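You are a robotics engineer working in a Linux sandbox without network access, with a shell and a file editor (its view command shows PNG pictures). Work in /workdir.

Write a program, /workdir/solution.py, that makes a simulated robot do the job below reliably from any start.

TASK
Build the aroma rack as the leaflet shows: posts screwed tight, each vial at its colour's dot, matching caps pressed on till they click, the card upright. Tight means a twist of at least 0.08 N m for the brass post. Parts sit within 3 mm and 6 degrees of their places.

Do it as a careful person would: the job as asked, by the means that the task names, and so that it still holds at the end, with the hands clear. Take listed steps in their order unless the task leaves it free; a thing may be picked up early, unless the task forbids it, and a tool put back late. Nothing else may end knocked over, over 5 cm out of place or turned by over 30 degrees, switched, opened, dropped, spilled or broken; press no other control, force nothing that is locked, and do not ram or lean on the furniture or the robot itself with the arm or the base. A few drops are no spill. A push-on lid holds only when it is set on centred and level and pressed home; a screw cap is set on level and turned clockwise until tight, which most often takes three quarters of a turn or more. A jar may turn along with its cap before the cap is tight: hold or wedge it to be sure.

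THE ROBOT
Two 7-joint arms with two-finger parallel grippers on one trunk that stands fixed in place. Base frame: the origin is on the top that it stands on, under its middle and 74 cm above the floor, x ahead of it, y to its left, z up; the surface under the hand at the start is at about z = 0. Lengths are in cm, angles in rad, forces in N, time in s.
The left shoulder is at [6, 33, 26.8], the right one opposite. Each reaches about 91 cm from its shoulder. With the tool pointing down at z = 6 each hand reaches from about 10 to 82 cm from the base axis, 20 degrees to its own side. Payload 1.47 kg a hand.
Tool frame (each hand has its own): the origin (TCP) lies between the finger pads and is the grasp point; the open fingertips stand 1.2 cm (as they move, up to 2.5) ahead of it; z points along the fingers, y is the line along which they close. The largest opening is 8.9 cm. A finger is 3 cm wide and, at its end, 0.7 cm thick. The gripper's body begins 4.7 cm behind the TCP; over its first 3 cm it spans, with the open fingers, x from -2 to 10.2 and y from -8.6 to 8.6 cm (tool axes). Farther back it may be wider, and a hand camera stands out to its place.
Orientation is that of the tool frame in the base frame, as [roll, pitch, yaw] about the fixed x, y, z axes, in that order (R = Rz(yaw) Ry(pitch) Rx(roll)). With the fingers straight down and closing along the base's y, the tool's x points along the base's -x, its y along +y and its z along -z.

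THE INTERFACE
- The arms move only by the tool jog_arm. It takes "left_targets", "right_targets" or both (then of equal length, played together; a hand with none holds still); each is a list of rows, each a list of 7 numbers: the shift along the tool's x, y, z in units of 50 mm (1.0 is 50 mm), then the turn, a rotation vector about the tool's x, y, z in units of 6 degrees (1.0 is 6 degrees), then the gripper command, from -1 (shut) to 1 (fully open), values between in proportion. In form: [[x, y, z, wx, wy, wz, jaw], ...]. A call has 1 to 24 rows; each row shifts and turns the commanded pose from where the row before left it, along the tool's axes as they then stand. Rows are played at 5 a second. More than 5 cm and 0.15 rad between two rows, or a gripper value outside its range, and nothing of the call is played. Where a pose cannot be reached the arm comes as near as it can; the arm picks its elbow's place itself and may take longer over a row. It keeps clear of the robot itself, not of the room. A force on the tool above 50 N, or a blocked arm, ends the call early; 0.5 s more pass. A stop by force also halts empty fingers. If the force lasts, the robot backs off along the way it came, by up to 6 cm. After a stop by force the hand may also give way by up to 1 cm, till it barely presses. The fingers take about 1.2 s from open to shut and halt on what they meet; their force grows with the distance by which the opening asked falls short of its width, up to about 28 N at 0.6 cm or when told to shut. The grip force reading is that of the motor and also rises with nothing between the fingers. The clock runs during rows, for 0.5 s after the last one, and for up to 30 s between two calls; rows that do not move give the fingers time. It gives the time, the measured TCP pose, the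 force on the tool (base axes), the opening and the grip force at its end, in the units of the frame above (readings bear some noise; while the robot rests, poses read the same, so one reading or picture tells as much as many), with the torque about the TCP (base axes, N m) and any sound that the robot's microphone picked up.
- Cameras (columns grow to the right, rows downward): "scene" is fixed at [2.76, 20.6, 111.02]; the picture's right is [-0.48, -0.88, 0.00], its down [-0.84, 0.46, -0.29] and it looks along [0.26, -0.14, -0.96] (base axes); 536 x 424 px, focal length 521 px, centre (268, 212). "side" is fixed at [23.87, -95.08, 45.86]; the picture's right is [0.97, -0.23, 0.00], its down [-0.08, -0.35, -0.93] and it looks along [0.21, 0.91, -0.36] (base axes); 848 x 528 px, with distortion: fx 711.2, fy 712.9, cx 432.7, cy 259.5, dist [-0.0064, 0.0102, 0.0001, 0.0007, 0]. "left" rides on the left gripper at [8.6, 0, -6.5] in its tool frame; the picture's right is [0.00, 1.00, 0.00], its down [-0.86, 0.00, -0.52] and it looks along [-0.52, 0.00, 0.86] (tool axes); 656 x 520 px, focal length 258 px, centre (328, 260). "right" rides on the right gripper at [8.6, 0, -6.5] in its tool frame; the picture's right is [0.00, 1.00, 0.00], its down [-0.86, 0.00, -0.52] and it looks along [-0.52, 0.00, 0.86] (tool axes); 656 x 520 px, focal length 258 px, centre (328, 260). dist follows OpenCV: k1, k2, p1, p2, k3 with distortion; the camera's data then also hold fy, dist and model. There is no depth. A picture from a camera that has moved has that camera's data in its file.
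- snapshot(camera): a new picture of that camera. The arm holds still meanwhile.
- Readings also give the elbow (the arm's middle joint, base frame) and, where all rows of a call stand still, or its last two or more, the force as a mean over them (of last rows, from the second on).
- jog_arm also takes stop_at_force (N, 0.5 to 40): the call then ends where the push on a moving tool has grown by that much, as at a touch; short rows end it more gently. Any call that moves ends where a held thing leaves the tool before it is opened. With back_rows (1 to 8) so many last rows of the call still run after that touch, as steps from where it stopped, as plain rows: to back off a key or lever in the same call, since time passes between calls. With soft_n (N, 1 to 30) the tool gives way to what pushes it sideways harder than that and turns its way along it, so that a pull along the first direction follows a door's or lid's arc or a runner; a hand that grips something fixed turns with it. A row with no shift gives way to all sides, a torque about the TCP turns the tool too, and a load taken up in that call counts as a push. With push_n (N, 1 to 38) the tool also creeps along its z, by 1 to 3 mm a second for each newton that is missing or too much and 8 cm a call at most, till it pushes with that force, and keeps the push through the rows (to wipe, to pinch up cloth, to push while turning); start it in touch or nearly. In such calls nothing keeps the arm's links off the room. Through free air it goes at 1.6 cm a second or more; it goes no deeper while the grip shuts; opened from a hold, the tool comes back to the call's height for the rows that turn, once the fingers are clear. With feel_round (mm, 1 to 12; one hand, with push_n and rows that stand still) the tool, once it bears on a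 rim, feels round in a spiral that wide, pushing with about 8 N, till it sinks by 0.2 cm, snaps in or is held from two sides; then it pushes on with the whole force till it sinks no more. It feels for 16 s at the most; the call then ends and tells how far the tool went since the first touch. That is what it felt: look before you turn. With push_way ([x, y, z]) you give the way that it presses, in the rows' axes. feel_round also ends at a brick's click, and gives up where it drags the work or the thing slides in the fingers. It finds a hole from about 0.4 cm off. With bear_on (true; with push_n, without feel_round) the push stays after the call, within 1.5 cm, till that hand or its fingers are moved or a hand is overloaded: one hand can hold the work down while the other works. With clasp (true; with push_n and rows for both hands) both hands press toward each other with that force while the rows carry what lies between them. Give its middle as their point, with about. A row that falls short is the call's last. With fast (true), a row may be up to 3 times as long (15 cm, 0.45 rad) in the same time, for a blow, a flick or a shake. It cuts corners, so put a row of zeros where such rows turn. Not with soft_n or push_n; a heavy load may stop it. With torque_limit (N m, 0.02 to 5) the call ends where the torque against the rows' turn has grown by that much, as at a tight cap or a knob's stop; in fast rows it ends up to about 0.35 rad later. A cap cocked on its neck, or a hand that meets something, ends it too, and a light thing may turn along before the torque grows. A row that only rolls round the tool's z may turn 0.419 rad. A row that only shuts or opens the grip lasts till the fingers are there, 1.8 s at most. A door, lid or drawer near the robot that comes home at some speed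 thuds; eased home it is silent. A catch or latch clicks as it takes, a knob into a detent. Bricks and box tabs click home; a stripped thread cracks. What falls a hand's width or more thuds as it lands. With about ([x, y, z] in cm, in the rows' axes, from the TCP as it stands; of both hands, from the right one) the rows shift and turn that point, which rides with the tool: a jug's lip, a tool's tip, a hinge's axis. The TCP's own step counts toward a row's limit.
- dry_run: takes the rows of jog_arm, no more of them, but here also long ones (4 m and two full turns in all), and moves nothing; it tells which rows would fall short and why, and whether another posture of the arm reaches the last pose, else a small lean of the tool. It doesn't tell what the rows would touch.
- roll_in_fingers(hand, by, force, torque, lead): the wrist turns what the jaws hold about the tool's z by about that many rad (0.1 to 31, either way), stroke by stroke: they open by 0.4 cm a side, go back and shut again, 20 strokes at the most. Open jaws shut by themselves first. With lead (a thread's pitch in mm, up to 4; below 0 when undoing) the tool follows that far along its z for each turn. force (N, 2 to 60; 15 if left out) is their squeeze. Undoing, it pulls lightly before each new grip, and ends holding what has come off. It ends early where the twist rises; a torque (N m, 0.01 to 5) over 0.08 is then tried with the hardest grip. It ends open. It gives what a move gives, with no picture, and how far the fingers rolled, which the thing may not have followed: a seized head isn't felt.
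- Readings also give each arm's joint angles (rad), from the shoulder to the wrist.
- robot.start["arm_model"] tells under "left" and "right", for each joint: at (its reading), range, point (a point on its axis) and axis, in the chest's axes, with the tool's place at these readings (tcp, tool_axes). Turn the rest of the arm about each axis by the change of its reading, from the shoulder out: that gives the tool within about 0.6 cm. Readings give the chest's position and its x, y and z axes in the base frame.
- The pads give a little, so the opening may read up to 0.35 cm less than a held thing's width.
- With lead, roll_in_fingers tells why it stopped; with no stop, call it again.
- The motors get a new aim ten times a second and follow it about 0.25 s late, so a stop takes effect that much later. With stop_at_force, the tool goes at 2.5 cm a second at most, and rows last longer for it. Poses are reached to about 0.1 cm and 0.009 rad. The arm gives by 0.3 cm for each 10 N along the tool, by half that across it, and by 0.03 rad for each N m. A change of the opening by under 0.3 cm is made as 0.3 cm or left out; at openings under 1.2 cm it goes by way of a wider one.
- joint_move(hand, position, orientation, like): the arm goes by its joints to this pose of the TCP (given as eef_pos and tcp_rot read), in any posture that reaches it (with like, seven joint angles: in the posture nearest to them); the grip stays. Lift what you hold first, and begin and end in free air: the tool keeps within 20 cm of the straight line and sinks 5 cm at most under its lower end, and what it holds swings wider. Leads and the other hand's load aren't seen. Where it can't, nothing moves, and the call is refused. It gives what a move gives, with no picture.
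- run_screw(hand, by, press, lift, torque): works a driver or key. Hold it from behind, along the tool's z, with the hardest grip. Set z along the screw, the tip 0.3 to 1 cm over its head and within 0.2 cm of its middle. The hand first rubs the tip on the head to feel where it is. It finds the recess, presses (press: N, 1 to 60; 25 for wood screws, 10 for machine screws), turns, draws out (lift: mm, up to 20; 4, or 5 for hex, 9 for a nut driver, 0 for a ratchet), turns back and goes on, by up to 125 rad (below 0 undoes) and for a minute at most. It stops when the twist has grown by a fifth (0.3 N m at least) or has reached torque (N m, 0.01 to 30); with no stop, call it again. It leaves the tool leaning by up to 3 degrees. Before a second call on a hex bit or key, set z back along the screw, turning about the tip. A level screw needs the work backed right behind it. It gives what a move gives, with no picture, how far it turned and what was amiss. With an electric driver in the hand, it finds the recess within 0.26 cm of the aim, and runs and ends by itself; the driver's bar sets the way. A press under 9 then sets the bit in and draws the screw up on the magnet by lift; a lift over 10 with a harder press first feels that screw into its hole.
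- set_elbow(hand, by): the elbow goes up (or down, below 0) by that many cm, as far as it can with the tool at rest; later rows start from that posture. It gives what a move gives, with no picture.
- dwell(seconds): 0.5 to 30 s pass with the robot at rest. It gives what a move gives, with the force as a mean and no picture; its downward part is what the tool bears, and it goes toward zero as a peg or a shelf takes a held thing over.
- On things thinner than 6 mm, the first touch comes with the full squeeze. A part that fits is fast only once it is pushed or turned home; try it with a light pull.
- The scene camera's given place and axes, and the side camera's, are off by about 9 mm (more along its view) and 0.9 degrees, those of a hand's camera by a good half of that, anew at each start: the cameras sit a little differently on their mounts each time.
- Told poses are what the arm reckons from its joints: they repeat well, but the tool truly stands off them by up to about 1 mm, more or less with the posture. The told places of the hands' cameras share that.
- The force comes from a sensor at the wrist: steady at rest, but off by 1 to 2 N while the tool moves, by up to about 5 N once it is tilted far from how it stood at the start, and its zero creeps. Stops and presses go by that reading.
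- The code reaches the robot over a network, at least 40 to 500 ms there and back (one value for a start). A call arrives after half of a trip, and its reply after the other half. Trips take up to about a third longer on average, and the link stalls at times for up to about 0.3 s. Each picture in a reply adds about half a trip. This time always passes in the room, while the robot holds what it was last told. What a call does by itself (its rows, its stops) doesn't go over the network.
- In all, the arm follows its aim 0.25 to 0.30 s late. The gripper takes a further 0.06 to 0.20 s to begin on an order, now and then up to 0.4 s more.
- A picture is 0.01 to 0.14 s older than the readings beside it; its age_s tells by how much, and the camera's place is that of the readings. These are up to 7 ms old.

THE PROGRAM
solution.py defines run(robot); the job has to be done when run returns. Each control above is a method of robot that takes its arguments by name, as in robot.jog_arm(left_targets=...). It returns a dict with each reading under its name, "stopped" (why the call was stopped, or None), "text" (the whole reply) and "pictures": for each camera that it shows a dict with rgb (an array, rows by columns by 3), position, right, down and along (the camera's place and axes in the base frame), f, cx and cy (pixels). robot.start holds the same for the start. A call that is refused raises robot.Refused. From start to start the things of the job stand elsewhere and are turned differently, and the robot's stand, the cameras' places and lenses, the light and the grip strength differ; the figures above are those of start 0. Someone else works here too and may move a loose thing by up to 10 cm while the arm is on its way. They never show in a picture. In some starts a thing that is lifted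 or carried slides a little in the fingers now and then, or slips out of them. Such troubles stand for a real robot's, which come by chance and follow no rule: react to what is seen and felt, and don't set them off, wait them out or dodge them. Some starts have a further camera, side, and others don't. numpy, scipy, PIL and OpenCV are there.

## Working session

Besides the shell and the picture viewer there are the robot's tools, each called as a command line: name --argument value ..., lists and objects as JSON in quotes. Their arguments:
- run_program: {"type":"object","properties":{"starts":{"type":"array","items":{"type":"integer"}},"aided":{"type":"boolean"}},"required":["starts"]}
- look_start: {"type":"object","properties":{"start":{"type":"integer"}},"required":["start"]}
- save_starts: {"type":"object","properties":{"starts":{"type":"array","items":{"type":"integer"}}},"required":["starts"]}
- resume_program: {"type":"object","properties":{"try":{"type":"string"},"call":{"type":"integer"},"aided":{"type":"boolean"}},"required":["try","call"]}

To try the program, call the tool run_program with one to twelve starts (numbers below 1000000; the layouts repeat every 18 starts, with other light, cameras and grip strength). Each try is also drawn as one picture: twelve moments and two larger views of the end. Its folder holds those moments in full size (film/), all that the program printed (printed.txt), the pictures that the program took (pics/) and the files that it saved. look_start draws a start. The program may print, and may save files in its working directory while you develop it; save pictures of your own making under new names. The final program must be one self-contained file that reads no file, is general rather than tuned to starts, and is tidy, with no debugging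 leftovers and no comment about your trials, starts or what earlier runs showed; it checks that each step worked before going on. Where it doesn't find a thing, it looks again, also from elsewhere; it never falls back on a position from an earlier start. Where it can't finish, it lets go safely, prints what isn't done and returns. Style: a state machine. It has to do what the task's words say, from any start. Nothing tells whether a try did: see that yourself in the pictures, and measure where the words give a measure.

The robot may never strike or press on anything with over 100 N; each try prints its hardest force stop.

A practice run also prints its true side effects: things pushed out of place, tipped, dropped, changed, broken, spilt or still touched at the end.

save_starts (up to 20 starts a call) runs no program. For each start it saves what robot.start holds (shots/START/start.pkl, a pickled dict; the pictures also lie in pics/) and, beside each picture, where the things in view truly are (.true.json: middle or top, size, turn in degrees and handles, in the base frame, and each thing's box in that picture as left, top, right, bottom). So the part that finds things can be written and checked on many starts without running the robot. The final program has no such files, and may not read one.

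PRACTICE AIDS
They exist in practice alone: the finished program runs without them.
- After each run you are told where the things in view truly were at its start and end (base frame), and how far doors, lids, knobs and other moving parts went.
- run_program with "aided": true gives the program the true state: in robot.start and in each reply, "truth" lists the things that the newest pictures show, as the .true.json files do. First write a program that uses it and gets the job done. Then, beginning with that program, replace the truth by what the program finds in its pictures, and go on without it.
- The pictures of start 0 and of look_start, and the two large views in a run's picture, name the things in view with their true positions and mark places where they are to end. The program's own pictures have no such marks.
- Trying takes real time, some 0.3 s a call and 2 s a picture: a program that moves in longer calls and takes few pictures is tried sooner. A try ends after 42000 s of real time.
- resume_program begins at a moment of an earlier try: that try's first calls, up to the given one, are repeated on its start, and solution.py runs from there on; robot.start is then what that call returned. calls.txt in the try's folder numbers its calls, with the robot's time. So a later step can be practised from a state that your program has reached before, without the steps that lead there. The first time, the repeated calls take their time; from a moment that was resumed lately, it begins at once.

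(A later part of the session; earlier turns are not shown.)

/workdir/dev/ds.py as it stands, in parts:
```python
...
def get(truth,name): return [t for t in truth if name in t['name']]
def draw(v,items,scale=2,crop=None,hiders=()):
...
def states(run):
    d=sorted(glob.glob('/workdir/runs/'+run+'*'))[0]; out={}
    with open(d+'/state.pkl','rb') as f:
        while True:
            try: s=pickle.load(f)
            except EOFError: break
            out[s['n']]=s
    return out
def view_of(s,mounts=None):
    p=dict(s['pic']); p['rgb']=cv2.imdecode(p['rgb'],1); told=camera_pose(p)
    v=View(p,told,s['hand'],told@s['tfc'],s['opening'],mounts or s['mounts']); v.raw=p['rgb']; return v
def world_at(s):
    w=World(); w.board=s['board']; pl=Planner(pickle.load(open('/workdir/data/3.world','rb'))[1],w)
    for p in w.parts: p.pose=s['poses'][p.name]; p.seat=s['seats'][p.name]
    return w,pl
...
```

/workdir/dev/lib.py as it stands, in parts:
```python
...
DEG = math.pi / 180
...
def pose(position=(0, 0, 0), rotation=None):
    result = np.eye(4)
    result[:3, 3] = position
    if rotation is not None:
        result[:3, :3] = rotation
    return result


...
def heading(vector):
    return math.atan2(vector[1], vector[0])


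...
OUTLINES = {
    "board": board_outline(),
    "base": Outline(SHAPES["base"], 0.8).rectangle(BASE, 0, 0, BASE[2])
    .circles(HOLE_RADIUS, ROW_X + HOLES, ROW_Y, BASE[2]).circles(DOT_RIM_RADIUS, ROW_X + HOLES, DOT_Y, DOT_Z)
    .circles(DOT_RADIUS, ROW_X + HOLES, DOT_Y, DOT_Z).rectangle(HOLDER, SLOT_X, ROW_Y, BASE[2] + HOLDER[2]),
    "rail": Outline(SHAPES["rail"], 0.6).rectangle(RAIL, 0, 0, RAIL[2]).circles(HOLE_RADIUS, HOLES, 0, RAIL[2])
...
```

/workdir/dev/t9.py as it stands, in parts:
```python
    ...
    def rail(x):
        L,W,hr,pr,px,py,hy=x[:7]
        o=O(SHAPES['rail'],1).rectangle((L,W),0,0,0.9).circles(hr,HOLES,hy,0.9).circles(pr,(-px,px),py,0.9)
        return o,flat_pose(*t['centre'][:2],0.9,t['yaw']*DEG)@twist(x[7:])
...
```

```bash
cd /workdir && cp data/final_079.py solution.py; for d in runs/083_*; do echo == $d; grep -E "SABOTAGE|TROUBLE|detect|PLAN|END" $d/log.txt | cut -c1-190; done
```

```text
== runs/083_start576
[86 176s p26] PLAN post 2 [[ 1.    0.    0.  ] [31.48 17.78  1.69]] right 2.83 1.40 1.16 11.62 
[105 212s p32] PLAN base [[-0.    0.    1.  ] [23.08  7.99  0.9 ]] right 1.53 0.00 0.29 6.00 
[115 229s p35] TROUBLE take the right hand was stopped: stopped in row 4 (right hand): the held thing left the tool; the commanded pose is now the measured one 
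[115 229s p35] TROUBLE put_back the base has slipped out of the fingers 
[123 240s p37] PLAN base [[-0.    0.    1.  ] [23.07  7.97  0.9 ]] left 1.52 0.00 0.27 6.00 
[145 278s p43] PLAN post 1 seat left 0.55 0.00 0.28 6.00 
[159 304s p45] SABOTAGE cocked post 1 
[159 304s p45] TROUBLE take the post 1 cocked 
[165 314s p47] detect post 1 0.65 [ 23.49 -17.01   0.9 ] | err [-0.02 -0.    0.  ] tilt 0 est 0.3
[165 314s p47] PLAN post 1 seat right 0.99 0.00 0.72 6.00 
[199 466s p56] PLAN post 2 [[-0.    0.    1.  ] [34.27 17.75  0.9 ]] right 0.72 0.00 0.32 6.00 
[202 472s p57] TROUBLE take the post 2 is not at its place 
[208 480s p59] detect post 2 0.81 [35.83 22.25  1.68] | err [ 0.02 -0.08  0.03] tilt 90 est 88.9
[214 492s p61] PLAN post 2 [[-0.    0.    1.  ] [34.3  19.75  0.9 ]] left 0.96 0.00 0.29 6.00 
[238 537s p67] PLAN post 2 seat left 0.95 0.00 0.27 6.00 
[266 706s p74] PLAN rail seat left 0.54 0.00 0.27 6.00 
[289 747s p82] PLAN red vial seat left 0.60 0.00 0.33 12.39 
[302 777s p84] SABOTAGE cocked red vial 
[302 777s p84] TROUBLE take the red vial cocked 
[308 786s p86] detect red vial 0.78 [31.91 33.08  1.99] | err [-0.07  0.02 -0.03] tilt 16 est 15.5
[314 796s p88] PLAN red vial seat right 0.60 0.00 0.33 11.34 
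[328 827s p92] SABOTAGE crooked red vial 
[401 915s p111] TROUBLE insert the red vial does not go down to its place 
[410 933s p113] TROUBLE put_back the red vial did not stay where it was set 
[422 953s p117] detect red vial 0.82 [29.83 37.96  4.32] | err [-0.01  0.04  0.05] tilt 90 est 89.7
[428 964s p119] PLAN red vial [[-0.    0.    1.  ] [34.25 17.78  0.9 ]] right 2.71 1.50 0.42 8.91 
[449 1009s p125] PLAN red vial seat right 1.05 0.00 0.27 6.00 
[474 1057s p131] SABOTAGE short red vial 
[474 1057s p131] TROUBLE insert the red vial short 
[501 1105s p140] detect red vial 0.12 [ 27.26 -24.29   0.91] | err [  4.87 -20.01  -2.04] tilt 7 est 0.4
[617 1314s p174] detect red vial 0.11 [ 20.83 -24.89   0.88] | err [ -1.65 -20.67  -2.07] tilt 9 est 0.3
[644 1356s p182] TROUBLE locate the red vial is nowhere to be seen 
[646 1363s p182] END 
== runs/083_start577
[78 149s p23] detect post 2 0.54 [  8.74 -23.4    0.16] | err [0.35 0.33 0.61] tilt 90 est 63.4
[88 190s p25] PLAN base [[-0.   -0.    1.  ] [28.39  1.28  0.9 ]] right 3.49 2.25 0.58 6.00 
[119 253s p33] PLAN post 1 [[-1.    0.    0.  ] [42.32  3.17  1.69]] right 2.26 1.20 0.76 6.00 
[145 301s p41] PLAN post 1 [[-0.   -0.    1.  ] [41.33 -8.82  0.9 ]] left 0.96 0.00 0.40 6.00 
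[169 348s p47] PLAN post 1 seat right 0.54 0.00 0.27 6.00 
[188 387s p49] SABOTAGE cocked post 1 
[188 387s p49] TROUBLE take the post 1 cocked 
[194 396s p51] detect post 1 0.80 [41.37 -8.73  0.92] | err [ 0.07 -0.03  0.02] tilt 0 est 0.0
[194 396s p51] PLAN post 1 seat left 0.54 0.00 0.27 6.00 
[229 564s p60] PLAN post 2 [[-0.    0.    1.  ] [41.28 -6.9   0.9 ]] left 1.98 0.60 1.03 6.00 
[253 607s p66] TROUBLE set_down the post 2 did not stay where it was set 
[260 618s p68] detect post 2 0.90 [ 44.73 -10.63   1.82] | err [ 0.04 -0.07  0.11] tilt 90 est 90.2
[266 628s p70] PLAN post 2 [[-0.    0.    1.  ] [41.29 -6.93  0.9 ]] right 1.26 0.00 0.36 6.00 
[295 684s p76] PLAN post 2 seat left 0.54 0.00 0.27 6.00 
[322 839s p83] PLAN rail seat left 0.54 0.00 0.27 11.28 
[345 885s p91] PLAN red vial seat right 0.54 0.00 0.27 12.40 
[360 921s p93] SABOTAGE cocked red vial 
[360 921s p93] TROUBLE take the red vial cocked 
[366 930s p95] detect red vial 0.86 [27.33 26.57  1.98] | err [0.11 0.01 0.05] tilt 16 est 15.7
[372 940s p97] PLAN red vial seat left 0.99 0.00 0.72 11.33 
[384 972s p101] SABOTAGE crooked red vial 
[457 1076s p120] TROUBLE insert the red vial does not go down to its place 
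[518 1186s p135] TROUBLE put_back the red vial did not stay where it was set 
[530 1211s p139] detect red vial 0.77 [25.49 30.26  2.16] | err [-0.01  0.05  0.07] tilt 90 est 89.8
[540 1231s p141] PLAN red vial [[-0.    0.    1.  ] [39.42  5.2   0.9 ]] right 3.62 0.90 1.75 10.98 
[563 1297s p147] PLAN red vial seat right 1.04 0.00 0.27 6.00 
[588 1351s p153] SABOTAGE short red vial 
[588 1351s p153] TROUBLE insert the red vial short 
[597 1369s p156] detect red vial 0.19 [ 25.26 -32.17   1.95] | err [ -6.78 -17.68  -3.33] tilt 6 est 58.8
[615 1405s p162] detect red vial 0.22 [ 30.14 -10.83  11.21] | err [ 1.83  0.67 -1.18] tilt 6 est 161.1
[637 1448s p168] detect red vial 0.13 [ 25.64 -22.31   2.24] | err [-2.11 -7.33 -3.7 ] tilt 6 est 67.5
[712 1603s p188] detect red vial 0.33 [ 13.34 -33.7    5.27] | err [-12.48 -20.03  -3.27] tilt 6 est 98.8
[723 1626s p190] detect red vial 0.51 [ 16.07 -36.07   2.12] | err [ -9.48 -22.73  -5.7 ] tilt 6 est 90.2
[730 1640s p192] PLAN red vial [[-0.    0.    1.  ] [41.3  -8.82  0.91]] left 2.52 0.60 0.83 6.00 
[736 1655s p193] TROUBLE take the red vial needs another grip 
[751 1682s p197] detect red vial 0.12 [ 25.09 -30.38   0.91] | err [ -4.68 -19.38  -2.04] tilt 6 est 0.3
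[775 1728s p204] detect red vial 0.20 [28.38 -9.74 10.15] | err [ 1.51  0.44 -1.42] tilt 6 est 141.2
[865 1909s p230] detect red vial 0.25 [ 14.04 -34.08   2.18] | err [-11.39 -20.98  -5.68] tilt 6 est 90.6
[875 1932s p232] detect red vial 0.53 [ 16.41 -36.78   3.33] | err [ -9.5  -22.98  -5.22] tilt 6 est 98.9
[887 1954s p236] detect red vial 0.14 [ 23.96 -35.63   0.89] | err [ -5.82 -24.6   -2.06] tilt 6 est 0.3
[910 1998s p243] detect red vial 0.15 [ 24.86 -26.66   0.9 ] | err [ -4.93 -15.68  -2.05] tilt 6 est 0.2
[930 2040s p249] detect red vial 0.10 [ 25.73 -22.1    2.25] | err [-2.09 -7.14 -3.58] tilt 6 est 65.9
[999 2173s p269] detect red vial 0.34 [ 13.39 -33.89   5.11] | err [-12.54 -20.03  -3.29] tilt 6 est 97.1
[1009 2194s p271] detect red vial 0.56 [ 15.61 -34.68   3.25] | err [ -9.67 -22.09  -5.27] tilt 6 est 98.5
[1018 2214s p273] detect red vial 0.14 [ 23.78 -35.2    0.91] | err [ -5.98 -24.17  -2.04] tilt 6 est 0.5
[1027 2232s p275] detect red vial 0.15 [ 25.51 -34.33   0.9 ] | err [ -4.25 -23.32  -2.05] tilt 6 est 0.5
[1048 2271s p282] detect red vial 0.15 [ 24.85 -26.62   0.91] | err [ -4.95 -15.65  -2.04] tilt 6 est 0.3
[1138 2450s p308] detect red vial 0.34 [ 13.55 -34.03   5.06] | err [-12.43 -20.11  -3.34] tilt 6 est 97.1
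[1147 2469s p310] detect red vial 0.51 [ 16.93 -37.63   2.26] | err [ -9.27 -23.39  -5.64] tilt 6 est 91.2
[1153 2481s p312] detect red vial 0.12 [ 24.11 -36.05   0.9 ] | err [ -5.68 -25.07  -2.05] tilt 6 est 0.3
[1159 2490s p314] detect red vial 0.11 [ 24.25 -35.55   0.91] | err [ -5.57 -24.57  -2.04] tilt 6 est 0.3
[1182 2534s p321] detect red vial 0.15 [ 24.81 -26.64   0.9 ] | err [ -4.98 -15.66  -2.05] tilt 6 est 0.2
[1274 2724s p347] detect red vial 0.33 [ 13.29 -33.69   5.19] | err [-12.51 -20.02  -3.29] tilt 6 est 98.0
[1283 2743s p349] detect red vial 0.62 [ 16.23 -36.31   4.67] | err [ -9.64 -22.86  -4.56] tilt 6 est 107.2
[1289 2754s p351] detect red vial 0.10 [ 23.58 -29.41   0.89] | err [ -6.17 -18.41  -2.06] tilt 6 est 0.5
[1295 2763s p353] detect red vial 0.16 [ 23.69 -29.27   0.9 ] | err [ -6.11 -18.24  -2.05] tilt 6 est 0.4
[1317 2807s p360] detect red vial 0.15 [ 24.85 -26.67   0.9 ] | err [ -4.94 -15.68  -2.05] tilt 6 est 0.2
[1406 2983s p386] detect red vial 0.34 [ 13.59 -34.03   5.03] | err [-12.39 -20.12  -3.37] tilt 6 est 97.0
[1416 3005s p388] detect red vial 0.50 [ 16.86 -37.63   2.28] | err [ -9.32 -23.42  -5.62] tilt 6 est 91.2
[1422 3018s p390] detect red vial 0.14 [ 24.05 -36.02   0.9 ] | err [ -5.74 -25.05  -2.05] tilt 6 est 0.3
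[1428 3026s p392] detect red vial 0.13 [ 24.32 -35.56   0.91] | err [ -5.5  -24.58  -2.04] tilt 6 est 0.2
[1451 3067s p399] detect red vial 0.15 [ 24.83 -26.65   0.91] | err [ -4.96 -15.66  -2.04] tilt 6 est 0.2
[1471 3110s p405] detect red vial 0.13 [ 25.33 -21.4    4.22] | err [-1.71 -6.42 -3.44] tilt 6 est 88.4
[1543 3255s p425] detect red vial 0.34 [ 13.27 -33.67   5.55] | err [-12.62 -19.93  -3.09] tilt 6 est 99.9
[1553 3276s p427] detect red vial 0.63 [ 16.28 -36.3    4.91] | err [ -9.64 -22.85  -4.44] tilt 6 est 108.7
[1559 3287s p429] detect red vial 0.15 [ 24.01 -29.73   0.91] | err [ -5.8  -18.7   -2.04] tilt 6 est 0.4
[1587 3339s p438] detect red vial 0.20 [28.31 -9.76 10.12] | err [ 1.51  0.43 -1.4 ] tilt 6 est 140.1
[1671 3508s p462] TROUBLE locate the left arm was stopped: stopped (left hand): the force on the tool passed its limit at 141 N (the readings are from after the stop); the commanded pose is 
[1701 3567s p471] detect red vial 0.37 [ 29.79 -10.2   10.74] | err [ 1.75  0.84 -1.68] tilt 23 est 158.6
[1721 3610s p477] detect red vial 0.56 [ 21.76 -16.67   6.78] | err [-9.35 -9.4  -4.05] tilt 23 est 127.2
[1754 3681s p488] detect red vial 0.12 [30.68 -5.56  8.9 ] | err [ 2.3   1.85 -2.05] tilt 23 est 129.0
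[1774 3727s p494] detect red vial 0.35 [29.86 -9.95 10.99] | err [ 1.54  0.82 -1.53] tilt 23 est 162.2
[1847 3870s p514] detect red vial 0.35 [ 14.81 -26.08   5.36] | err [-11.11 -17.92  -3.53] tilt 23 est 101.9
[1856 3890s p516] detect red vial 0.64 [ 16.44 -36.36   4.94] | err [ -9.52 -22.97  -4.57] tilt 23 est 109.4
[1862 3901s p518] detect red vial 0.13 [ 24.06 -29.7    0.9 ] | err [ -5.78 -18.76  -2.15] tilt 23 est 0.7
[1890 3954s p527] detect red vial 0.37 [ 29.96 -10.05  11.01] | err [ 1.59  0.79 -1.52] tilt 23 est 162.9
[1910 3997s p533] detect red vial 0.17 [25.55 -9.11  4.81] | err [ 0.43  0.61 -3.54] tilt 23 est 95.3
[1978 4129s p553] detect red vial 0.35 [ 13.64 -34.07   5.32] | err [-12.36 -20.25  -3.34] tilt 23 est 99.0
[1988 4150s p555] detect red vial 0.64 [ 16.3  -36.35   4.88] | err [ -9.62 -22.99  -4.55] tilt 23 est 108.4
[2022 4214s p566] detect red vial 0.24 [ 29.83 -10.38  10.91] | err [ 1.75  0.78 -1.52] tilt 23 est 159.0
[2042 4257s p572] detect red vial 0.13 [30.89 -5.07  8.62] | err [ 2.4   2.11 -2.11] tilt 23 est 125.7
[2110 4389s p592] detect red vial 0.33 [ 12.88 -33.14   3.98] | err [-12.61 -20.01  -3.91] tilt 23 est 89.9
[2119 4411s p594] detect red vial 0.61 [ 16.61 -36.47   4.64] | err [ -9.4  -22.93  -4.75] tilt 23 est 107.9
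[2125 4422s p596] TROUBLE choose the red vial could not be fitted 
[2126 4426s p596] END 
== runs/083_start578
[85 156s p26] PLAN post 1 [[-1.    0.    0.  ] [37.47  0.05  1.69]] left 1.25 0.60 0.35 6.00 
[112 197s p34] PLAN post 1 [[-0.    0.    1.  ] [34.68 10.07  0.9 ]] right 0.86 0.00 0.39 6.00 
[135 233s p40] PLAN post 1 seat right 0.54 0.00 0.27 6.00 
[151 261s p42] SABOTAGE cocked post 1 
[151 261s p42] TROUBLE take the post 1 cocked 
[157 269s p44] detect post 1 0.79 [34.68  9.87  0.9 ] | err [ 0.08 -0.13  0.  ] tilt 0 est 0.0
[157 269s p44] PLAN post 1 seat left 0.62 0.00 0.27 6.00 
[195 429s p53] PLAN post 2 [[-0.    0.    1.  ] [34.83 10.05  0.9 ]] right 1.74 0.30 0.97 6.37 
[219 468s p59] PLAN post 2 seat right 0.54 0.00 0.27 6.00 
[244 604s p66] PLAN rail seat left 1.28 0.30 0.49 11.86 
[250 616s p67] TROUBLE take the rail is not at its place 
[257 625s p69] PLAN rail seat right 0.65 0.00 0.37 11.78 
[283 672s p77] PLAN red vial seat right 0.54 0.00 0.27 12.44 
[297 700s p79] TROUBLE take the right hand was stopped: out of reach 
[303 708s p81] PLAN red vial seat left 1.71 0.75 0.68 11.43 
[315 733s p85] SABOTAGE crooked red vial 
[388 812s p104] TROUBLE insert the red vial does not go down to its place 
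[397 829s p106] TROUBLE put_back the red vial did not stay where it was set 
[409 848s p110] detect red vial 0.36 [27.16 28.22  0.89] | err [ 0.27 -0.68 -0.06] tilt 16 est 0.1
[415 860s p112] detect red vial 0.47 [27.17 28.    0.9 ] | err [ 0.36 -0.93 -0.05] tilt 16 est 1.0
[415 860s p112] PLAN red vial seat right 1.05 0.00 0.28 12.50 
[500 969s p135] TROUBLE insert the red vial does not go down to its place 
[509 989s p137] TROUBLE put_back the red vial did not stay where it was set 
[521 1010s p141] detect red vial 0.73 [22.39 30.11  2.19] | err [0.08 0.   0.05] tilt 90 est 90.5
[528 1020s p143] PLAN red vial [[-0.    0.    1.  ] [34.74 10.26  0.9 ]] left 5.45 2.02 2.36 11.29 
[533 1033s p144] TROUBLE take the red vial needs another grip 
[542 1049s p146] PLAN red vial [[-0.   -0.    1.  ] [34.67 18.28  0.9 ]] right 4.92 1.42 1.93 10.88 
[564 1103s p152] PLAN red vial seat right 1.54 0.00 0.27 12.47 
[578 1134s p154] SABOTAGE cocked red vial 
[578 1134s p154] TROUBLE take the red vial cocked 
[584 1143s p156] detect red vial 0.72 [34.64 20.02  2.17] | err [ 0.08 -0.05  0.01] tilt 90 est 90.7
[591 1152s p158] PLAN red vial [[-0.    0.    1.  ] [34.96 18.2   0.9 ]] right 3.43 0.60 0.88 11.29 
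[611 1204s p164] TROUBLE set_down the red vial did not stay where it was set 
[618 1214s p166] PLAN red vial seat left 1.81 0.00 0.27 12.46 
[640 1257s p173] PLAN yellow vial seat left 1.19 0.00 0.92 12.40 
[661 1295s p180] PLAN green vial seat left 0.54 0.00 0.27 12.42 
[682 1332s p187] PLAN purple vial seat right 1.53 0.75 0.50 6.00 
[706 1373s p194] PLAN black vial seat left 0.59 0.00 0.32 6.00 
[731 1418s p201] END 
== runs/083_start600
[67 122s p20] detect green cap 0.55 [ 33.19 -41.67   0.89] | err [-0.41  0.03  0.02] tilt 0 est 0.1
[67 122s p20] detect red cap 0.47 [ 24.76 -43.79   0.93] | err [-0.44 -0.2   0.06] tilt 0 est 0.6
[67 122s p20] detect purple cap 0.46 [ 33.7  -31.72   0.91] | err [-0.4   0.08  0.03] tilt 0 est 0.2
[67 122s p20] detect yellow cap 0.44 [ 25.77 -26.01   0.91] | err [-0.32 -0.11  0.04] tilt 0 est 0.4
[67 122s p20] detect black cap 0.27 [12.71 -5.84  3.  ] | err [17.7  26.56  3.02] tilt 0 est 0.3
[67 122s p20] detect post 2 0.48 [ 24.1  -32.16   1.7 ] | err [-0.44 -0.28  0.04] tilt 90 est 89.3
[74 163s p22] detect black cap 0.41 [ 13.85 -29.43   1.33] | err [17.92  2.95  0.49] tilt 0 est 86.2
[101 208s p30] detect yellow cap 0.87 [ 26.06 -25.9    0.94] | err [-0.04 -0.    0.06] tilt 0 est 0.2
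[107 217s p32] PLAN base [[-0.   -0.    1.  ] [25.6  -5.01  0.9 ]] left 5.63 2.25 1.38 8.50 
[127 256s p38] PLAN post 1 seat right 0.54 0.00 0.27 12.46 
[143 293s p40] SABOTAGE cocked post 1 
[143 293s p40] TROUBLE take the post 1 cocked 
[149 302s p42] detect post 1 0.59 [19.3  17.91  0.93] | err [-0.02  0.01  0.03] tilt 0 est 0.4
[149 302s p42] PLAN post 1 seat right 1.04 0.00 0.27 12.44 
[181 473s p51] PLAN post 2 [[  1.     0.     0.  ] [ 31.07 -18.81   1.69]] left 1.74 1.20 0.27 6.00 
[216 536s p61] PLAN post 2 [[ -0.    -0.     1.  ] [ 33.92 -18.86   0.9 ]] left 0.73 0.00 0.32 6.00 
[235 571s p67] TROUBLE set_down the post 2 did not stay where it was set 
[242 583s p69] PLAN post 2 seat left 0.57 0.00 0.27 6.00 
[271 914s p75] TROUBLE screw the post 2 does not get tight 
[279 926s p77] detect post 2 0.42 [ 22.27 -13.49   3.14] | err [-0.05 -0.12  0.04] tilt 180 est 0.6
[279 926s p77] PLAN post 2 seat left 0.60 0.00 0.30 6.00 
[308 1234s p83] TROUBLE screw the post 2 does not get tight 
[316 1246s p85] detect post 2 0.26 [ 25.71 -23.47   0.9 ] | err [ -5.5  -33.77  -2.2 ] tilt 0 est 0.1
[322 1255s p87] detect post 2 0.26 [ 25.5  -25.64   0.9 ] | err [ -5.76 -35.95  -2.2 ] tilt 0 est 1.3
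[325 1263s p88] detect post 2 0.23 [ 26.   -25.28   0.91] | err [ -5.19 -35.54  -2.2 ] tilt 0 est 0.9
[343 1294s p94] detect post 2 0.28 [ 22.12 -18.48   3.15] | err [ -9.07 -28.78   0.05] tilt 0 est 0.2
[363 1333s p100] detect post 2 0.34 [ -9.9  -10.07   0.76] | err [1.19 1.   1.37] tilt 90 est 59.9
[391 1388s p104] detect post 2 0.30 [-10.44  48.45   0.79] | err [-41.6   40.95  -5.11] tilt 0 est 90.0
[405 1416s p107] detect post 2 0.30 [ 1.22 42.47  0.78] | err [-30.25  29.38  -5.11] tilt 0 est 89.8
[424 1455s p111] detect post 2 0.14 [24.29  3.08  0.9 ] | err [-6.92 -7.23 -2.2 ] tilt 0 est 0.0
[455 1510s p119] detect post 2 0.83 [ -9.66 -10.02   0.79] | err [-0.13  0.08 -0.01] tilt 90 est 90.0
[468 1542s p121] PLAN post 2 [[-0.    0.    1.  ] [41.49  3.25  0.9 ]] left 2.57 0.52 0.78 6.00 
[475 1565s p121] TROUBLE take the left arm has no free way 
[484 1585s p123] PLAN post 2 [[ 0.    0.    1.  ] [41.5   3.25  0.9 ]] left 4.45 0.52 2.15 6.00 
[488 1603s p123] TROUBLE take the left arm has no free way 
[497 1623s p125] PLAN post 2 [[  1.     0.     0.  ] [ 31.09 -18.88   1.69]] right 2.18 0.00 0.91 6.00 
[525 1679s p133] PLAN post 2 [[  0.     0.     1.  ] [ 38.02 -24.81   0.9 ]] right 1.17 0.00 0.30 6.00 
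[545 1715s p139] PLAN post 2 seat right 0.55 0.00 0.27 6.00 
[561 1741s p144] TROUBLE insert the base is not at its place 
[576 1768s p148] PLAN post 2 seat right 1.17 0.00 0.27 6.00 
[601 1914s p155] PLAN rail seat left 0.89 0.00 0.55 6.00 
[607 1928s p156] TROUBLE take the rail is not at its place 
[613 1937s p158] PLAN rail seat right 0.69 0.00 0.41 6.00 
[703 2064s p182] TROUBLE insert the rail does not go down to its place 
[719 2091s p186] PLAN rail seat left 1.13 0.00 0.36 6.00 
[745 2143s p194] PLAN red vial seat right 0.54 0.00 0.27 12.43 
[760 2177s p196] SABOTAGE cocked red vial 
[760 2177s p196] TROUBLE take the red vial cocked 
[766 2186s p198] detect red vial 0.77 [26.79 18.4   2.13] | err [-0.01  0.    0.19] tilt 16 est 16.0
[772 2197s p200] PLAN red vial seat left 0.97 0.00 0.70 11.57 
[786 2228s p204] SABOTAGE crooked red vial 
[859 2325s p223] TROUBLE insert the red vial does not go down to its place 
[931 2427s p241] TROUBLE put_back the red vial does not go down to its place 
[940 2444s p243] TROUBLE put_aside the red vial did not stay where it was set 
[952 2464s p247] detect red vial 0.79 [ 35.5  -10.06   2.15] | err [-0.03  0.03  0.06] tilt 90 est 89.9
[958 2474s p249] PLAN red vial [[  0.     0.     1.  ] [ 35.73 -10.77   0.9 ]] right 1.46 0.30 0.35 6.00 
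[980 2518s p255] PLAN red vial seat left 1.04 0.00 0.27 10.21 
[1006 2570s p261] SABOTAGE short red vial 
[1006 2570s p261] TROUBLE insert the red vial short 
[1015 2584s p264] detect red vial 0.15 [31.66  5.54  3.22] | err [ 1.76 -0.93  1.07] tilt 0 est 0.4
[1053 2657s p276] detect red vial 0.50 [ 26.11 -40.01   8.56] | err [ -4.51 -49.06  -2.5 ] tilt 0 est 146.9
[1059 2670s p278] PLAN red vial [[ -1.     0.     0.  ] [ 38.69 -18.8    2.11]] right 3.26 0.00 1.49 6.00 
[1063 2689s p279] TROUBLE take the red vial is not at its place 
[1080 2719s p283] detect black cap 0.30 [ 19.53 -25.66   1.82] | err [24.8   7.57  1.2 ] tilt 0 est 72.1
[1087 2732s p285] detect black cap 0.35 [ 12.1  -31.08   1.64] | err [17.98  1.52  0.53] tilt 0 est 103.3
[1092 2747s p286] detect black cap 0.35 [ 12.19 -29.71   1.31] | err [18.11  2.69  0.43] tilt 0 est 88.7
[1110 2781s p292] detect black cap 0.32 [ 16.74 -66.9    2.23] | err [ 21.75 -35.14   1.99] tilt 0 est 44.4
[1130 2824s p298] detect black cap 0.28 [ 13.59 -30.56   1.33] | err [17.73  1.52  0.44] tilt 0 est 89.4
[1137 2840s p300] detect black cap 0.89 [ -5.1  -32.57  -0.  ] | err [-0.1  -0.17  0.02] tilt 0 est 0.2
[1137 2840s p300] PLAN red vial [[ -1.     0.     0.  ] [ 38.72 -18.81   2.11]] right 3.76 0.00 1.49 6.00 
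[1149 2884s p302] TROUBLE take the red vial is not between the fingers 
[1158 2901s p304] PLAN red vial [[ -1.     0.     0.  ] [ 40.48 -10.76   2.11]] left 3.99 1.50 0.63 6.00 
[1166 2941s p305] TROUBLE take the red vial could not be reached 
[1184 2972s p309] detect red vial 0.15 [ 25.41 -42.07   0.9 ] | err [ -4.51 -48.53  -1.25] tilt 0 est 0.5
[1205 3009s p316] detect red vial 0.41 [ 30.15 -39.77   8.45] | err [ -2.76 -48.66  -1.51] tilt 0 est 127.6
[1238 3072s p327] detect red vial 0.30 [ 25.71 -40.42   8.64] | err [ -4.64 -49.28  -2.58] tilt 0 est 150.4
[1312 3224s p342] detect red vial 0.38 [27.75  6.73  3.2 ] | err [-2.18  0.25  1.05] tilt 0 est 0.5
[1319 3237s p344] detect red vial 0.20 [23.91  0.28  4.37] | err [-3.73 -1.93 -2.6 ] tilt 0 est 89.7
[1360 3316s p354] detect red vial 0.14 [ 30.33 -42.73   5.64] | err [ -4.25 -50.04  -2.34] tilt 0 est 101.6
[1380 3355s p360] detect red vial 0.14 [ 25.3  -36.28   0.91] | err [ -4.59 -42.79  -1.24] tilt 0 est 0.1
[1387 3367s p362] detect red vial 0.13 [32.98  7.5   4.44] | err [-1.69  0.14 -2.58] tilt 0 est 90.2
[1393 3378s p364] detect red vial 0.11 [ 32.04 -46.02   0.9 ] | err [  2.14 -52.53  -1.25] tilt 0 est 0.2
[1407 3398s p368] TROUBLE locate the red vial is nowhere to be seen 
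[1409 3404s p368] END 
```

```bash
cd /workdir && grep -n -B12 -A3 "141 N" runs/083_start577/log.txt | cut -c1-220; sed -n 1664,1674p runs/083_start577/calls.txt; cat > dev/t601.py <<'EOF'
from ds import *
ims=[]
for run,ns in (('083_start576',(132,133,134)),('083_start577',(154,155,156)),('083_start600',(262,263,264)),('083_start578',(109,110,112))):
    S=states(run)
    for n in ns:
        s=S[n]; v=view_of(s); w,pl=world_at(s); t=get(s['truth'],'cherry'); b=get(s['truth'],'rack base'); r=get(s['truth'],'rail')
        print(run,n,[(x['centre'],x['tilt']) for x in t],'base',[(x['centre'],x['yaw']) for x in b],[(x['centre'],x['yaw'],x['tilt']) for x in r],'believed',w.base.pose[:3,3],heading(w.base.pose[:3,0])/DEG,w.rail.pose[:3,3])
        c=np.array(t[0]['centre']) if t else w.base.pose[:3,3]
        ims.append(draw(v,[(OUTLINES['rack'],w.base.pose)],2,(c,440,330)))
cv2.imwrite('/workdir/v/a.png',np.vstack([np.hstack(ims[i:i+3]) for i in range(0,12,3)]))
EOF
cd dev && python t601.py
```

```text
261-[1406 2983s p386] detect red vial 0.34 [ 13.59 -34.03   5.03] | err [-12.39 -20.12  -3.37] tilt 6 est 97.0
262-[1416 3005s p388] detect red vial 0.50 [ 16.86 -37.63   2.28] | err [ -9.32 -23.42  -5.62] tilt 6 est 91.2
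263-[1422 3018s p390] confirm red vial 0.28 [-0.08  0.08 -0.01] | err [ -9.53 -23.42  -5.65] tilt 6 est 90.3
264-[1422 3018s p390] detect red vial 0.14 [ 24.05 -36.02   0.9 ] | err [ -5.74 -25.05  -2.05] tilt 6 est 0.3
265-[1428 3026s p392] detect red vial 0.13 [ 24.32 -35.56   0.91] | err [ -5.5  -24.58  -2.04] tilt 6 est 0.2
266-[1451 3067s p399] detect red vial 0.15 [ 24.83 -26.65   0.91] | err [ -4.96 -15.66  -2.04] tilt 6 est 0.2
267-[1471 3110s p405] detect red vial 0.13 [ 25.33 -21.4    4.22] | err [-1.71 -6.42 -3.44] tilt 6 est 88.4
268-[1543 3255s p425] detect red vial 0.34 [ 13.27 -33.67   5.55] | err [-12.62 -19.93  -3.09] tilt 6 est 99.9
269-[1553 3276s p427] detect red vial 0.63 [ 16.28 -36.3    4.91] | err [ -9.64 -22.85  -4.44] tilt 6 est 108.7
270-[1559 3287s p429] confirm red vial 0.23 [ 0.29 -0.43  0.02] | err [ -9.61 -23.18  -5.67] tilt 6 est 91.4
271-[1559 3287s p429] detect red vial 0.15 [ 24.01 -29.73   0.91] | err [ -5.8  -18.7   -2.04] tilt 6 est 0.4
272-[1587 3339s p438] detect red vial 0.20 [28.31 -9.76 10.12] | err [ 1.51  0.43 -1.4 ] tilt 6 est 140.1
273:[1671 3508s p462] TROUBLE locate the left arm was stopped: stopped (left hand): the force on the tool passed its limit at 141 N (the readings are from after the stop); the commanded pose is now the measured one 
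274-[1701 3567s p471] detect red vial 0.37 [ 29.79 -10.2   10.74] | err [ 1.75  0.84 -1.68] tilt 23 est 158.6
275-[1721 3610s p477] detect red vial 0.56 [ 21.76 -16.67   6.78] | err [-9.35 -9.4  -4.05] tilt 23 est 127.2
276-[1727 3625s p479] confirm red vial 0.00 [-0.17  0.08 -0.01] | err [-9.55 -9.24 -5.77] tilt 23 est 90.0
1664 3505.2 s joint_move
1665 3506.9 s joint_move
1666 3508.5 s joint_move
1667 3511.3 s joint_move
1668 3513.4 s jog_arm
1669 3514.0 s snapshot
1670 3518.6 s joint_move
1671 3519.9 s jog_arm
1672 3520.4 s snapshot
1673 3523.1 s joint_move
1674 3526.0 s joint_move
083_start576 132 [([22.4, -4.3, 7.8], 7)] base [([22.8, 8.6, 2.6], 90.0)] [([22.5, 4.5, 7.8], 90.0, 0)] believed [22.79  8.51  0.96] 90.02058325709129 [22.5   4.51  7.37]
083_start576 133 [([22.4, -4.3, 7.8], 7)] base [([22.8, 8.6, 2.6], 90.0)] [([22.5, 4.5, 7.8], 90.0, 0)] believed [22.79  8.51  0.96] 90.02058325709129 [22.5   4.51  7.37]
083_start576 134 [([22.4, -4.3, 7.8], 7)] base [([22.8, 8.6, 2.6], 90.0)] [([22.5, 4.5, 7.8], 90.0, 0)] believed [22.79  8.51  0.96] 90.02058325709129 [22.5   4.51  7.37]
083_start577 154 [([29.8, -11.0, 7.8], 6)] base [([28.1, 1.7, 2.6], 99.0)] [([28.5, -2.4, 7.8], -81.0, 0)] believed [28.2   1.65  0.98] 99.23347881663976 [28.57 -2.34  7.38]
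083_start577 155 [([29.8, -11.0, 7.8], 6)] base [([28.1, 1.7, 2.6], 99.0)] [([28.5, -2.4, 7.8], -81.0, 0)] believed [28.2   1.65  0.98] 99.23347881663976 [28.57 -2.34  7.38]
083_start577 156 [([29.8, -11.0, 7.8], 6)] base [([28.1, 1.7, 2.6], 99.0)] [([28.5, -2.4, 7.8], -81.0, 0)] believed [28.2   1.65  0.98] 99.23347881663976 [28.57 -2.34  7.38]
083_start600 262 [([29.9, 6.5, 7.0], 0)] base [([25.7, -5.5, 2.6], -108.0)] [([27.2, -1.9, 7.8], 72.0, 0)] believed [25.66 -5.6   1.  ] -107.90105009697974 [27.17 -1.89  7.41]
083_start600 263 [([29.9, 6.5, 7.0], 0)] base [([25.7, -5.5, 2.6], -108.0)] [([27.2, -1.9, 7.8], 72.0, 0)] believed [25.66 -5.6   1.  ] -107.90105009697974 [27.17 -1.89  7.41]
083_start600 264 [([29.9, 6.5, 7.0], 0)] base [([25.7, -5.5, 2.6], -108.0)] [([27.2, -1.9, 7.8], 72.0, 0)] believed [25.66 -5.6   1.  ] -107.90105009697974 [27.17 -1.89  7.41]
083_start578 109 [([26.9, 28.9, 5.8], 16)] base [([20.2, 2.5, 2.6], -90.0)] [([20.6, 6.5, 7.8], -90.0, 0)] believed [20.23  2.58  1.03] -90.13372277969845 [20.55  6.58  7.43]
083_start578 110 [([26.9, 28.9, 5.8], 16)] base [([20.2, 2.5, 2.6], -90.0)] [([20.6, 6.5, 7.8], -90.0, 0)] believed [20.23  2.58  1.03] -90.13372277969845 [20.55  6.58  7.43]
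083_start578 112 [([26.9, 28.9, 5.8], 16)] base [([20.2, 2.5, 2.6], -90.0)] [([20.6, 6.5, 7.8], -90.0, 0)] believed [20.24  2.51  1.03] -90.13602675175298 [20.56  6.51  7.42]
```

View /workdir/v/a.png

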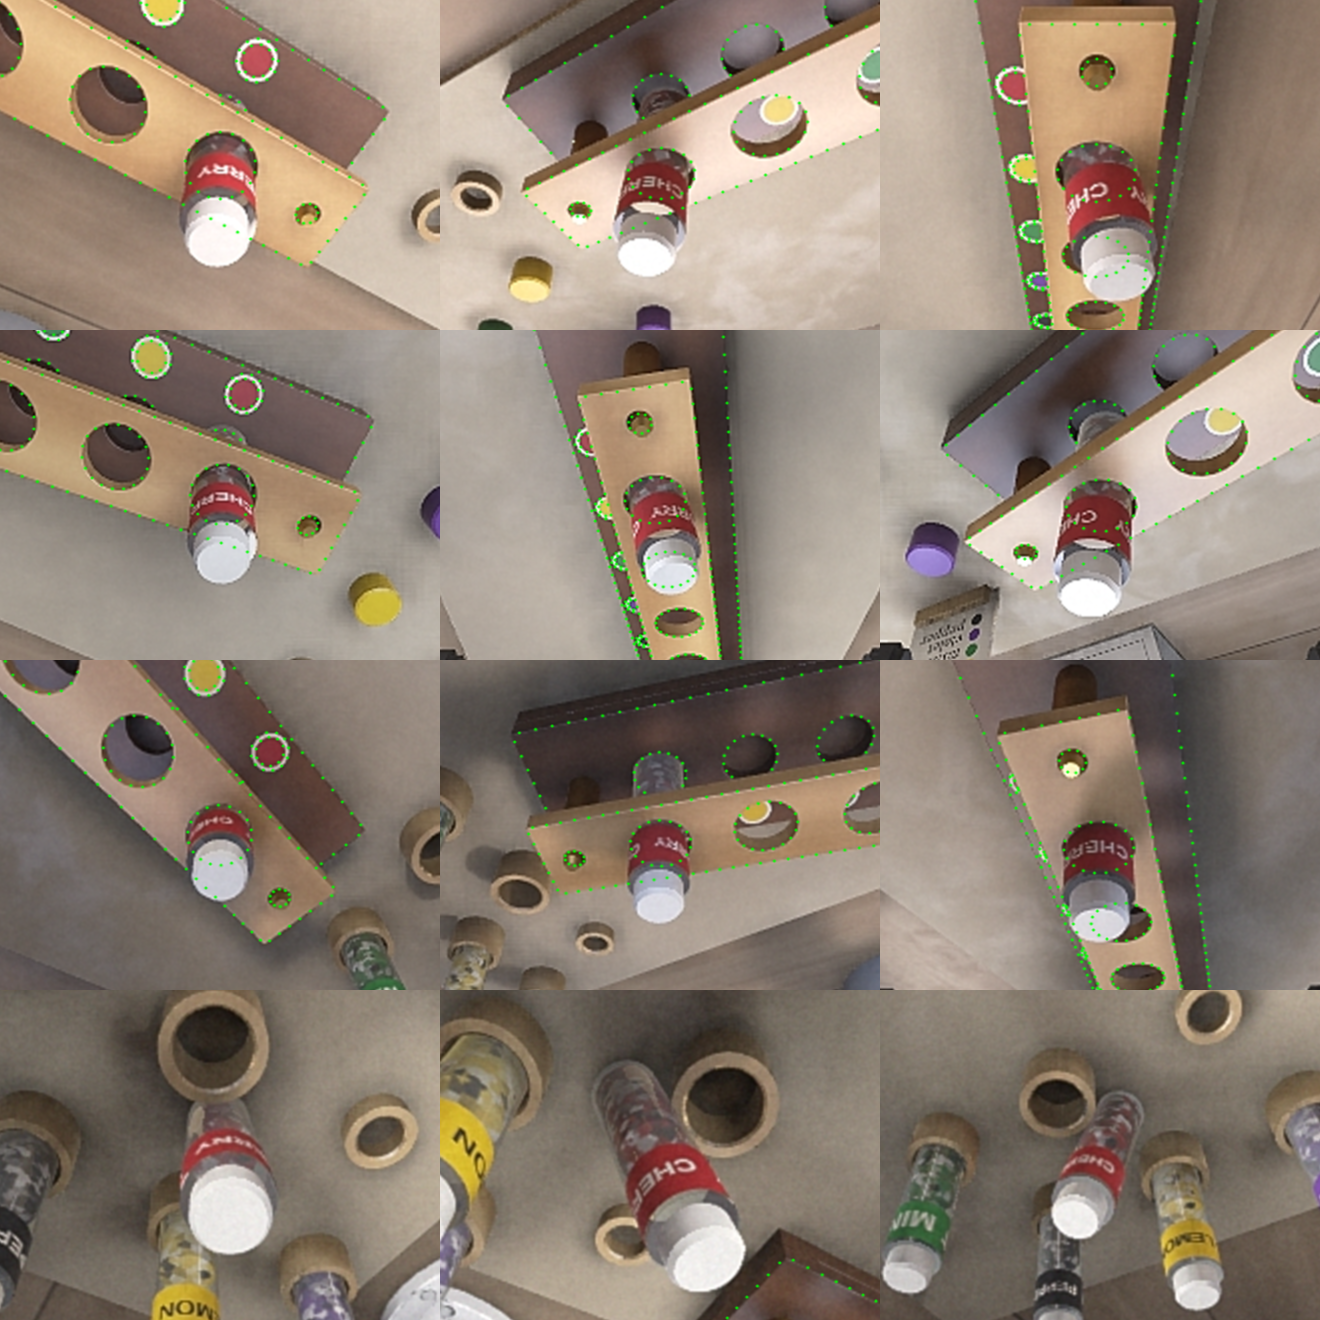

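```bash
cd /workdir && sed -n 40,190p src/d_plan.py
```

```text
        self.arms = {hand: Arm(start["arm_model"][hand], chest) for hand in HANDS}
        self.arms["left"].low[0], self.arms["left"].high[0] = -LEFT_SHOULDER_TURN, LEFT_SHOULDER_TURN
        self.world, self.columns = world, []
        for arm in self.arms.values():
            x, y, _ = arm.foot
            world.feet += [cylinder(FOOT_RADIUS + 0.1, 1.4, x, y), box((6, 6.4, 5), x - 6.7, y, 1.2)]
            self.columns.append(cylinder(COLUMN_RADIUS, 20, x, y))
        world.frame += self.columns
        self.guards = np.array([FOOT_GUARD + (*arm.foot, 0) for arm in self.arms.values()])
        self.random = np.random.default_rng(0)
        posture, arm = np.array([start["left_joint angles"]], float), self.arms["left"]
        spheres = np.vstack([arm.spheres(posture)[0], place_spheres(arm.tool(posture)[0], hand_spheres(OPEN))])
        world.least_y = max(world.least_y, (spheres[:, 1] + spheres[:, 3]).max() - 58.9)

    def hand_gaps(self, tools, opening, without=()):
        """The hand's gaps to the ground and to everything else that stands still."""
        spheres = place_spheres(tools, hand_spheres(opening))
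        others = np.minimum(clearance(self.world.things(without), spheres, 2.0),
                            clearance(self.world.frame + self.world.room(), spheres, 3.0) - 0.7)
        return clearance(self.world.ground(), spheres, 2.0), others

    def arm_gap(self, hand, postures, opening, other=PARKED):
        """What is left of the margins between the arm and the robot, the room and the things."""
        arm, other_arm = self.arms[hand], self.arms[OTHER[hand]]
        links = arm.spheres(postures)
        gripper = hand_spheres(opening)
        gripper = gripper[(gripper[:, 3] > 0.6) | (gripper[:, 3] < 0.2)]
        wrist, gripper = links[:, arm.link_of >= 5], place_spheres(arm.tool(postures), gripper)
        far = np.concatenate([wrist, gripper], 1)
        moving = np.concatenate([links[:, (arm.link_of > 1) & (arm.link_of < 5)], far], 1)
        opposite = np.vstack([other_arm.spheres(other[None])[0],
                              apply(other_arm.tool(other[None])[0], [(3, 0, -5)]).ravel().tolist() + [10]])

        def least(a, b):
            apart = np.linalg.norm(a[:, :, None, :3] - b[:, None, :, :3], axis=-1)
            return (apart - a[:, :, None, 3] - b[:, None, :, 3]).min((1, 2))

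        return np.min([
            clearance(self.world.room(), moving) - 1.5,
            clearance(self.world.ground() + self.world.things(), links[:, arm.link_of >= 3]) - 1.5,
            clearance(self.columns, wrist) - 3.9, clearance(self.columns, gripper) - 2.3,
            least(gripper, self.guards[None]),
            clearance(MAST, moving) - 1.5, least(far, links[:, arm.link_of <= 2]) - 2.6,
            least(moving, opposite[None]) - 3.2], 0)

    def postures(self, hand, ways, opening):
        """Follows each way (a row of tool poses) with the arm: the first posture and its cost."""
        arm = self.arms[hand]
        best, costs = np.zeros((len(ways), 7)), np.full(len(ways), np.inf)
        for style in POSTURE_STYLES:
            todo = np.flatnonzero(costs > 1.0)
            if not len(todo):
                break
            seeds = arm.guess(ways[todo, 0])
            seeds[:, [0, 2, 4]] += style
            first, good = arm.solve(ways[todo, 0], seeds, 24, 0.14, 0.0 if any(style) else 0.3)
            chain = [first]
            for step in range(1, ways.shape[1]):
                posture, arrived = arm.solve(ways[todo, step], chain[-1], 8, 0.03)
                good &= arrived & (np.abs(posture - chain[-1]).max(1) < 0.6)
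                chain.append(posture)
            if not good.any():
                continue
            todo, chain = todo[good], np.stack(chain, 1)[good]
            free = self.arm_gap(hand, chain.reshape(-1, 7), opening).reshape(len(todo), -1).min(1)
            slack = np.minimum(chain - arm.low, arm.high - chain).min(1)
            cost = (3 * np.maximum(0, 0.25 - slack).sum(1) + 2 * np.maximum(0, 0.6 - slack[:, 6])
                    + 0.3 * np.abs(chain[:, 0, 2]) + 0.15 * np.abs(chain[:, 0, 4])
                    + 2 * np.maximum(0, 0.25 - np.abs(chain[:, :, 5]).min(1))
                    + 0.3 * np.maximum(0, 3 - free) + 3 * (free < 0.55))
            cost[free < 0] = np.inf
            better = cost < costs[todo]
            best[todo[better]], costs[todo[better]] = chain[better, 0], cost[better]
        return best, costs

    def travel_gap(self, hand, postures, opening, load, other):
        """What is left of the wider margins that hold while the arm travels."""
        spheres, without = hand_spheres(opening), ()
        if load is not None:
            part, in_hand = load
            spheres, without = np.vstack([spheres, place_spheres(in_hand, COVERS[part.kind])]), (part,)
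        spheres = place_spheres(self.arms[hand].tool(postures), spheres)
        solids = self.world.ground() + self.world.things(without) + self.world.frame + self.world.room()
        return np.minimum(clearance(solids, spheres, 3.0) - 2.5,
                          self.arm_gap(hand, postures, opening, other) - 1.5)

    def is_free(self, hand, a, b, *state):
        """Whether a straight joint move keeps the margins that its ends have, or leads out of a tight spot."""
        shares = np.linspace(0, 1, 3 + int(np.abs(b - a).max() / 0.04))
        line = a + shares[:, None] * (b - a)
        needed = max(min(*self.travel_gap(hand, np.array([a, b]), *state), 0) - 0.3, -2.4)
        for postures in (line[::6], line):
            gaps = self.travel_gap(hand, postures, *state)
            if (gaps < np.minimum(needed, np.maximum.accumulate(gaps) - 0.05)).any():
                return False
        return True

    def route(self, hand, start, goal, trail, *state):
        """Postures to pass on straight joint moves from start to goal; the trail is how the arm came to the start."""
        nodes, checked = np.array([start, goal]), {}

        def is_free(leg):
            if leg not in checked:
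                checked[leg] = self.is_free(hand, *nodes[list(leg)], *state)
            return checked[leg]

        if is_free((0, 1)):
            return self.split(hand, nodes)
        for extra in self.stopovers(hand, nodes, trail, *state):
            nodes = np.vstack([nodes, extra])
            spans = np.abs((nodes - nodes[:, None]) * JOINT_WEIGHTS).max(-1) + 0.5
            while len(checked) < MOST_LEGS:
                spans[tuple(zip(*(leg for leg, free in checked.items() if not free)))] = np.inf
                before, chain = dijkstra(spans, indices=0, return_predecessors=True)[1], [1]
                while chain[0] > 0:
                    chain.insert(0, before[chain[0]])
                if chain[0] < 0:
                    break
                if all(map(is_free, sorted(zip(chain, chain[1:]), key=min))):
                    return self.split(hand, nodes[chain])
        raise NoWay(f"the {hand} arm has no free way")

    def stopovers(self, hand, ends, trail, *state):
        """Batches of free postures: first along the trail and above the ends, then ever wider around the line."""
        arm, least = self.arms[hand], min(self.travel_gap(hand, ends, *state).min(), 0)
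        tools = np.array([shifted(tool, shift) for tool in arm.tool(ends) for shift in (
            6 * EZ, 14 * EZ, 12 * EZ + 10 * EX, 10 * unit(tool[:3, 3] - arm.foot) + 5 * EZ)])
        postures, tightest = np.vstack([arm.solve(tools, np.repeat(ends, 4, 0), 10, 0.15)[0], *trail[-3:]]), -2.0
        for spread in (0.25, 0.4, 0.55, 0.7, 0.85) * 4:
            free = self.travel_gap(hand, postures, *state) > max(least, tightest) - 0.05
            yield postures[free & (np.abs(postures[:, [1, 5]]).min(1) > SINGULAR)]
            postures = ends[0] + self.random.random((16, 1)) * (ends[1] - ends[0])
            postures += self.random.normal(0, spread, postures.shape)
            postures[::2, 2] = 0.5 - postures[::2, 0]
            postures, tightest = np.clip(postures, arm.low + 0.2, arm.high - 0.2), -0.6

    def split(self, hand, postures):
        """Halves each leg until the tool keeps close to a straight line on it."""
        result = []
        for a, b in zip(postures, postures[1:]):
            shares = np.linspace(0, 1, 13)[:, None]
            places = self.arms[hand].tool(a + shares * (b - a))[:, :3, 3]
            off_line = np.linalg.norm(places - places[0] - shares * (places[-1] - places[0]), axis=1).max()
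            sinking = min(places[0, 2], places[-1, 2]) - places[:, 2].min()
            middles = a + shares[[6, 5, 7, 4, 8]] * (b - a)
            middle = middles[np.argmax(np.minimum(np.abs(middles[:, 1]), SINGULAR))]
            result += self.split(hand, [a, middle, b]) if off_line > 16 or sinking > 3.5 else [b]
        return result
```

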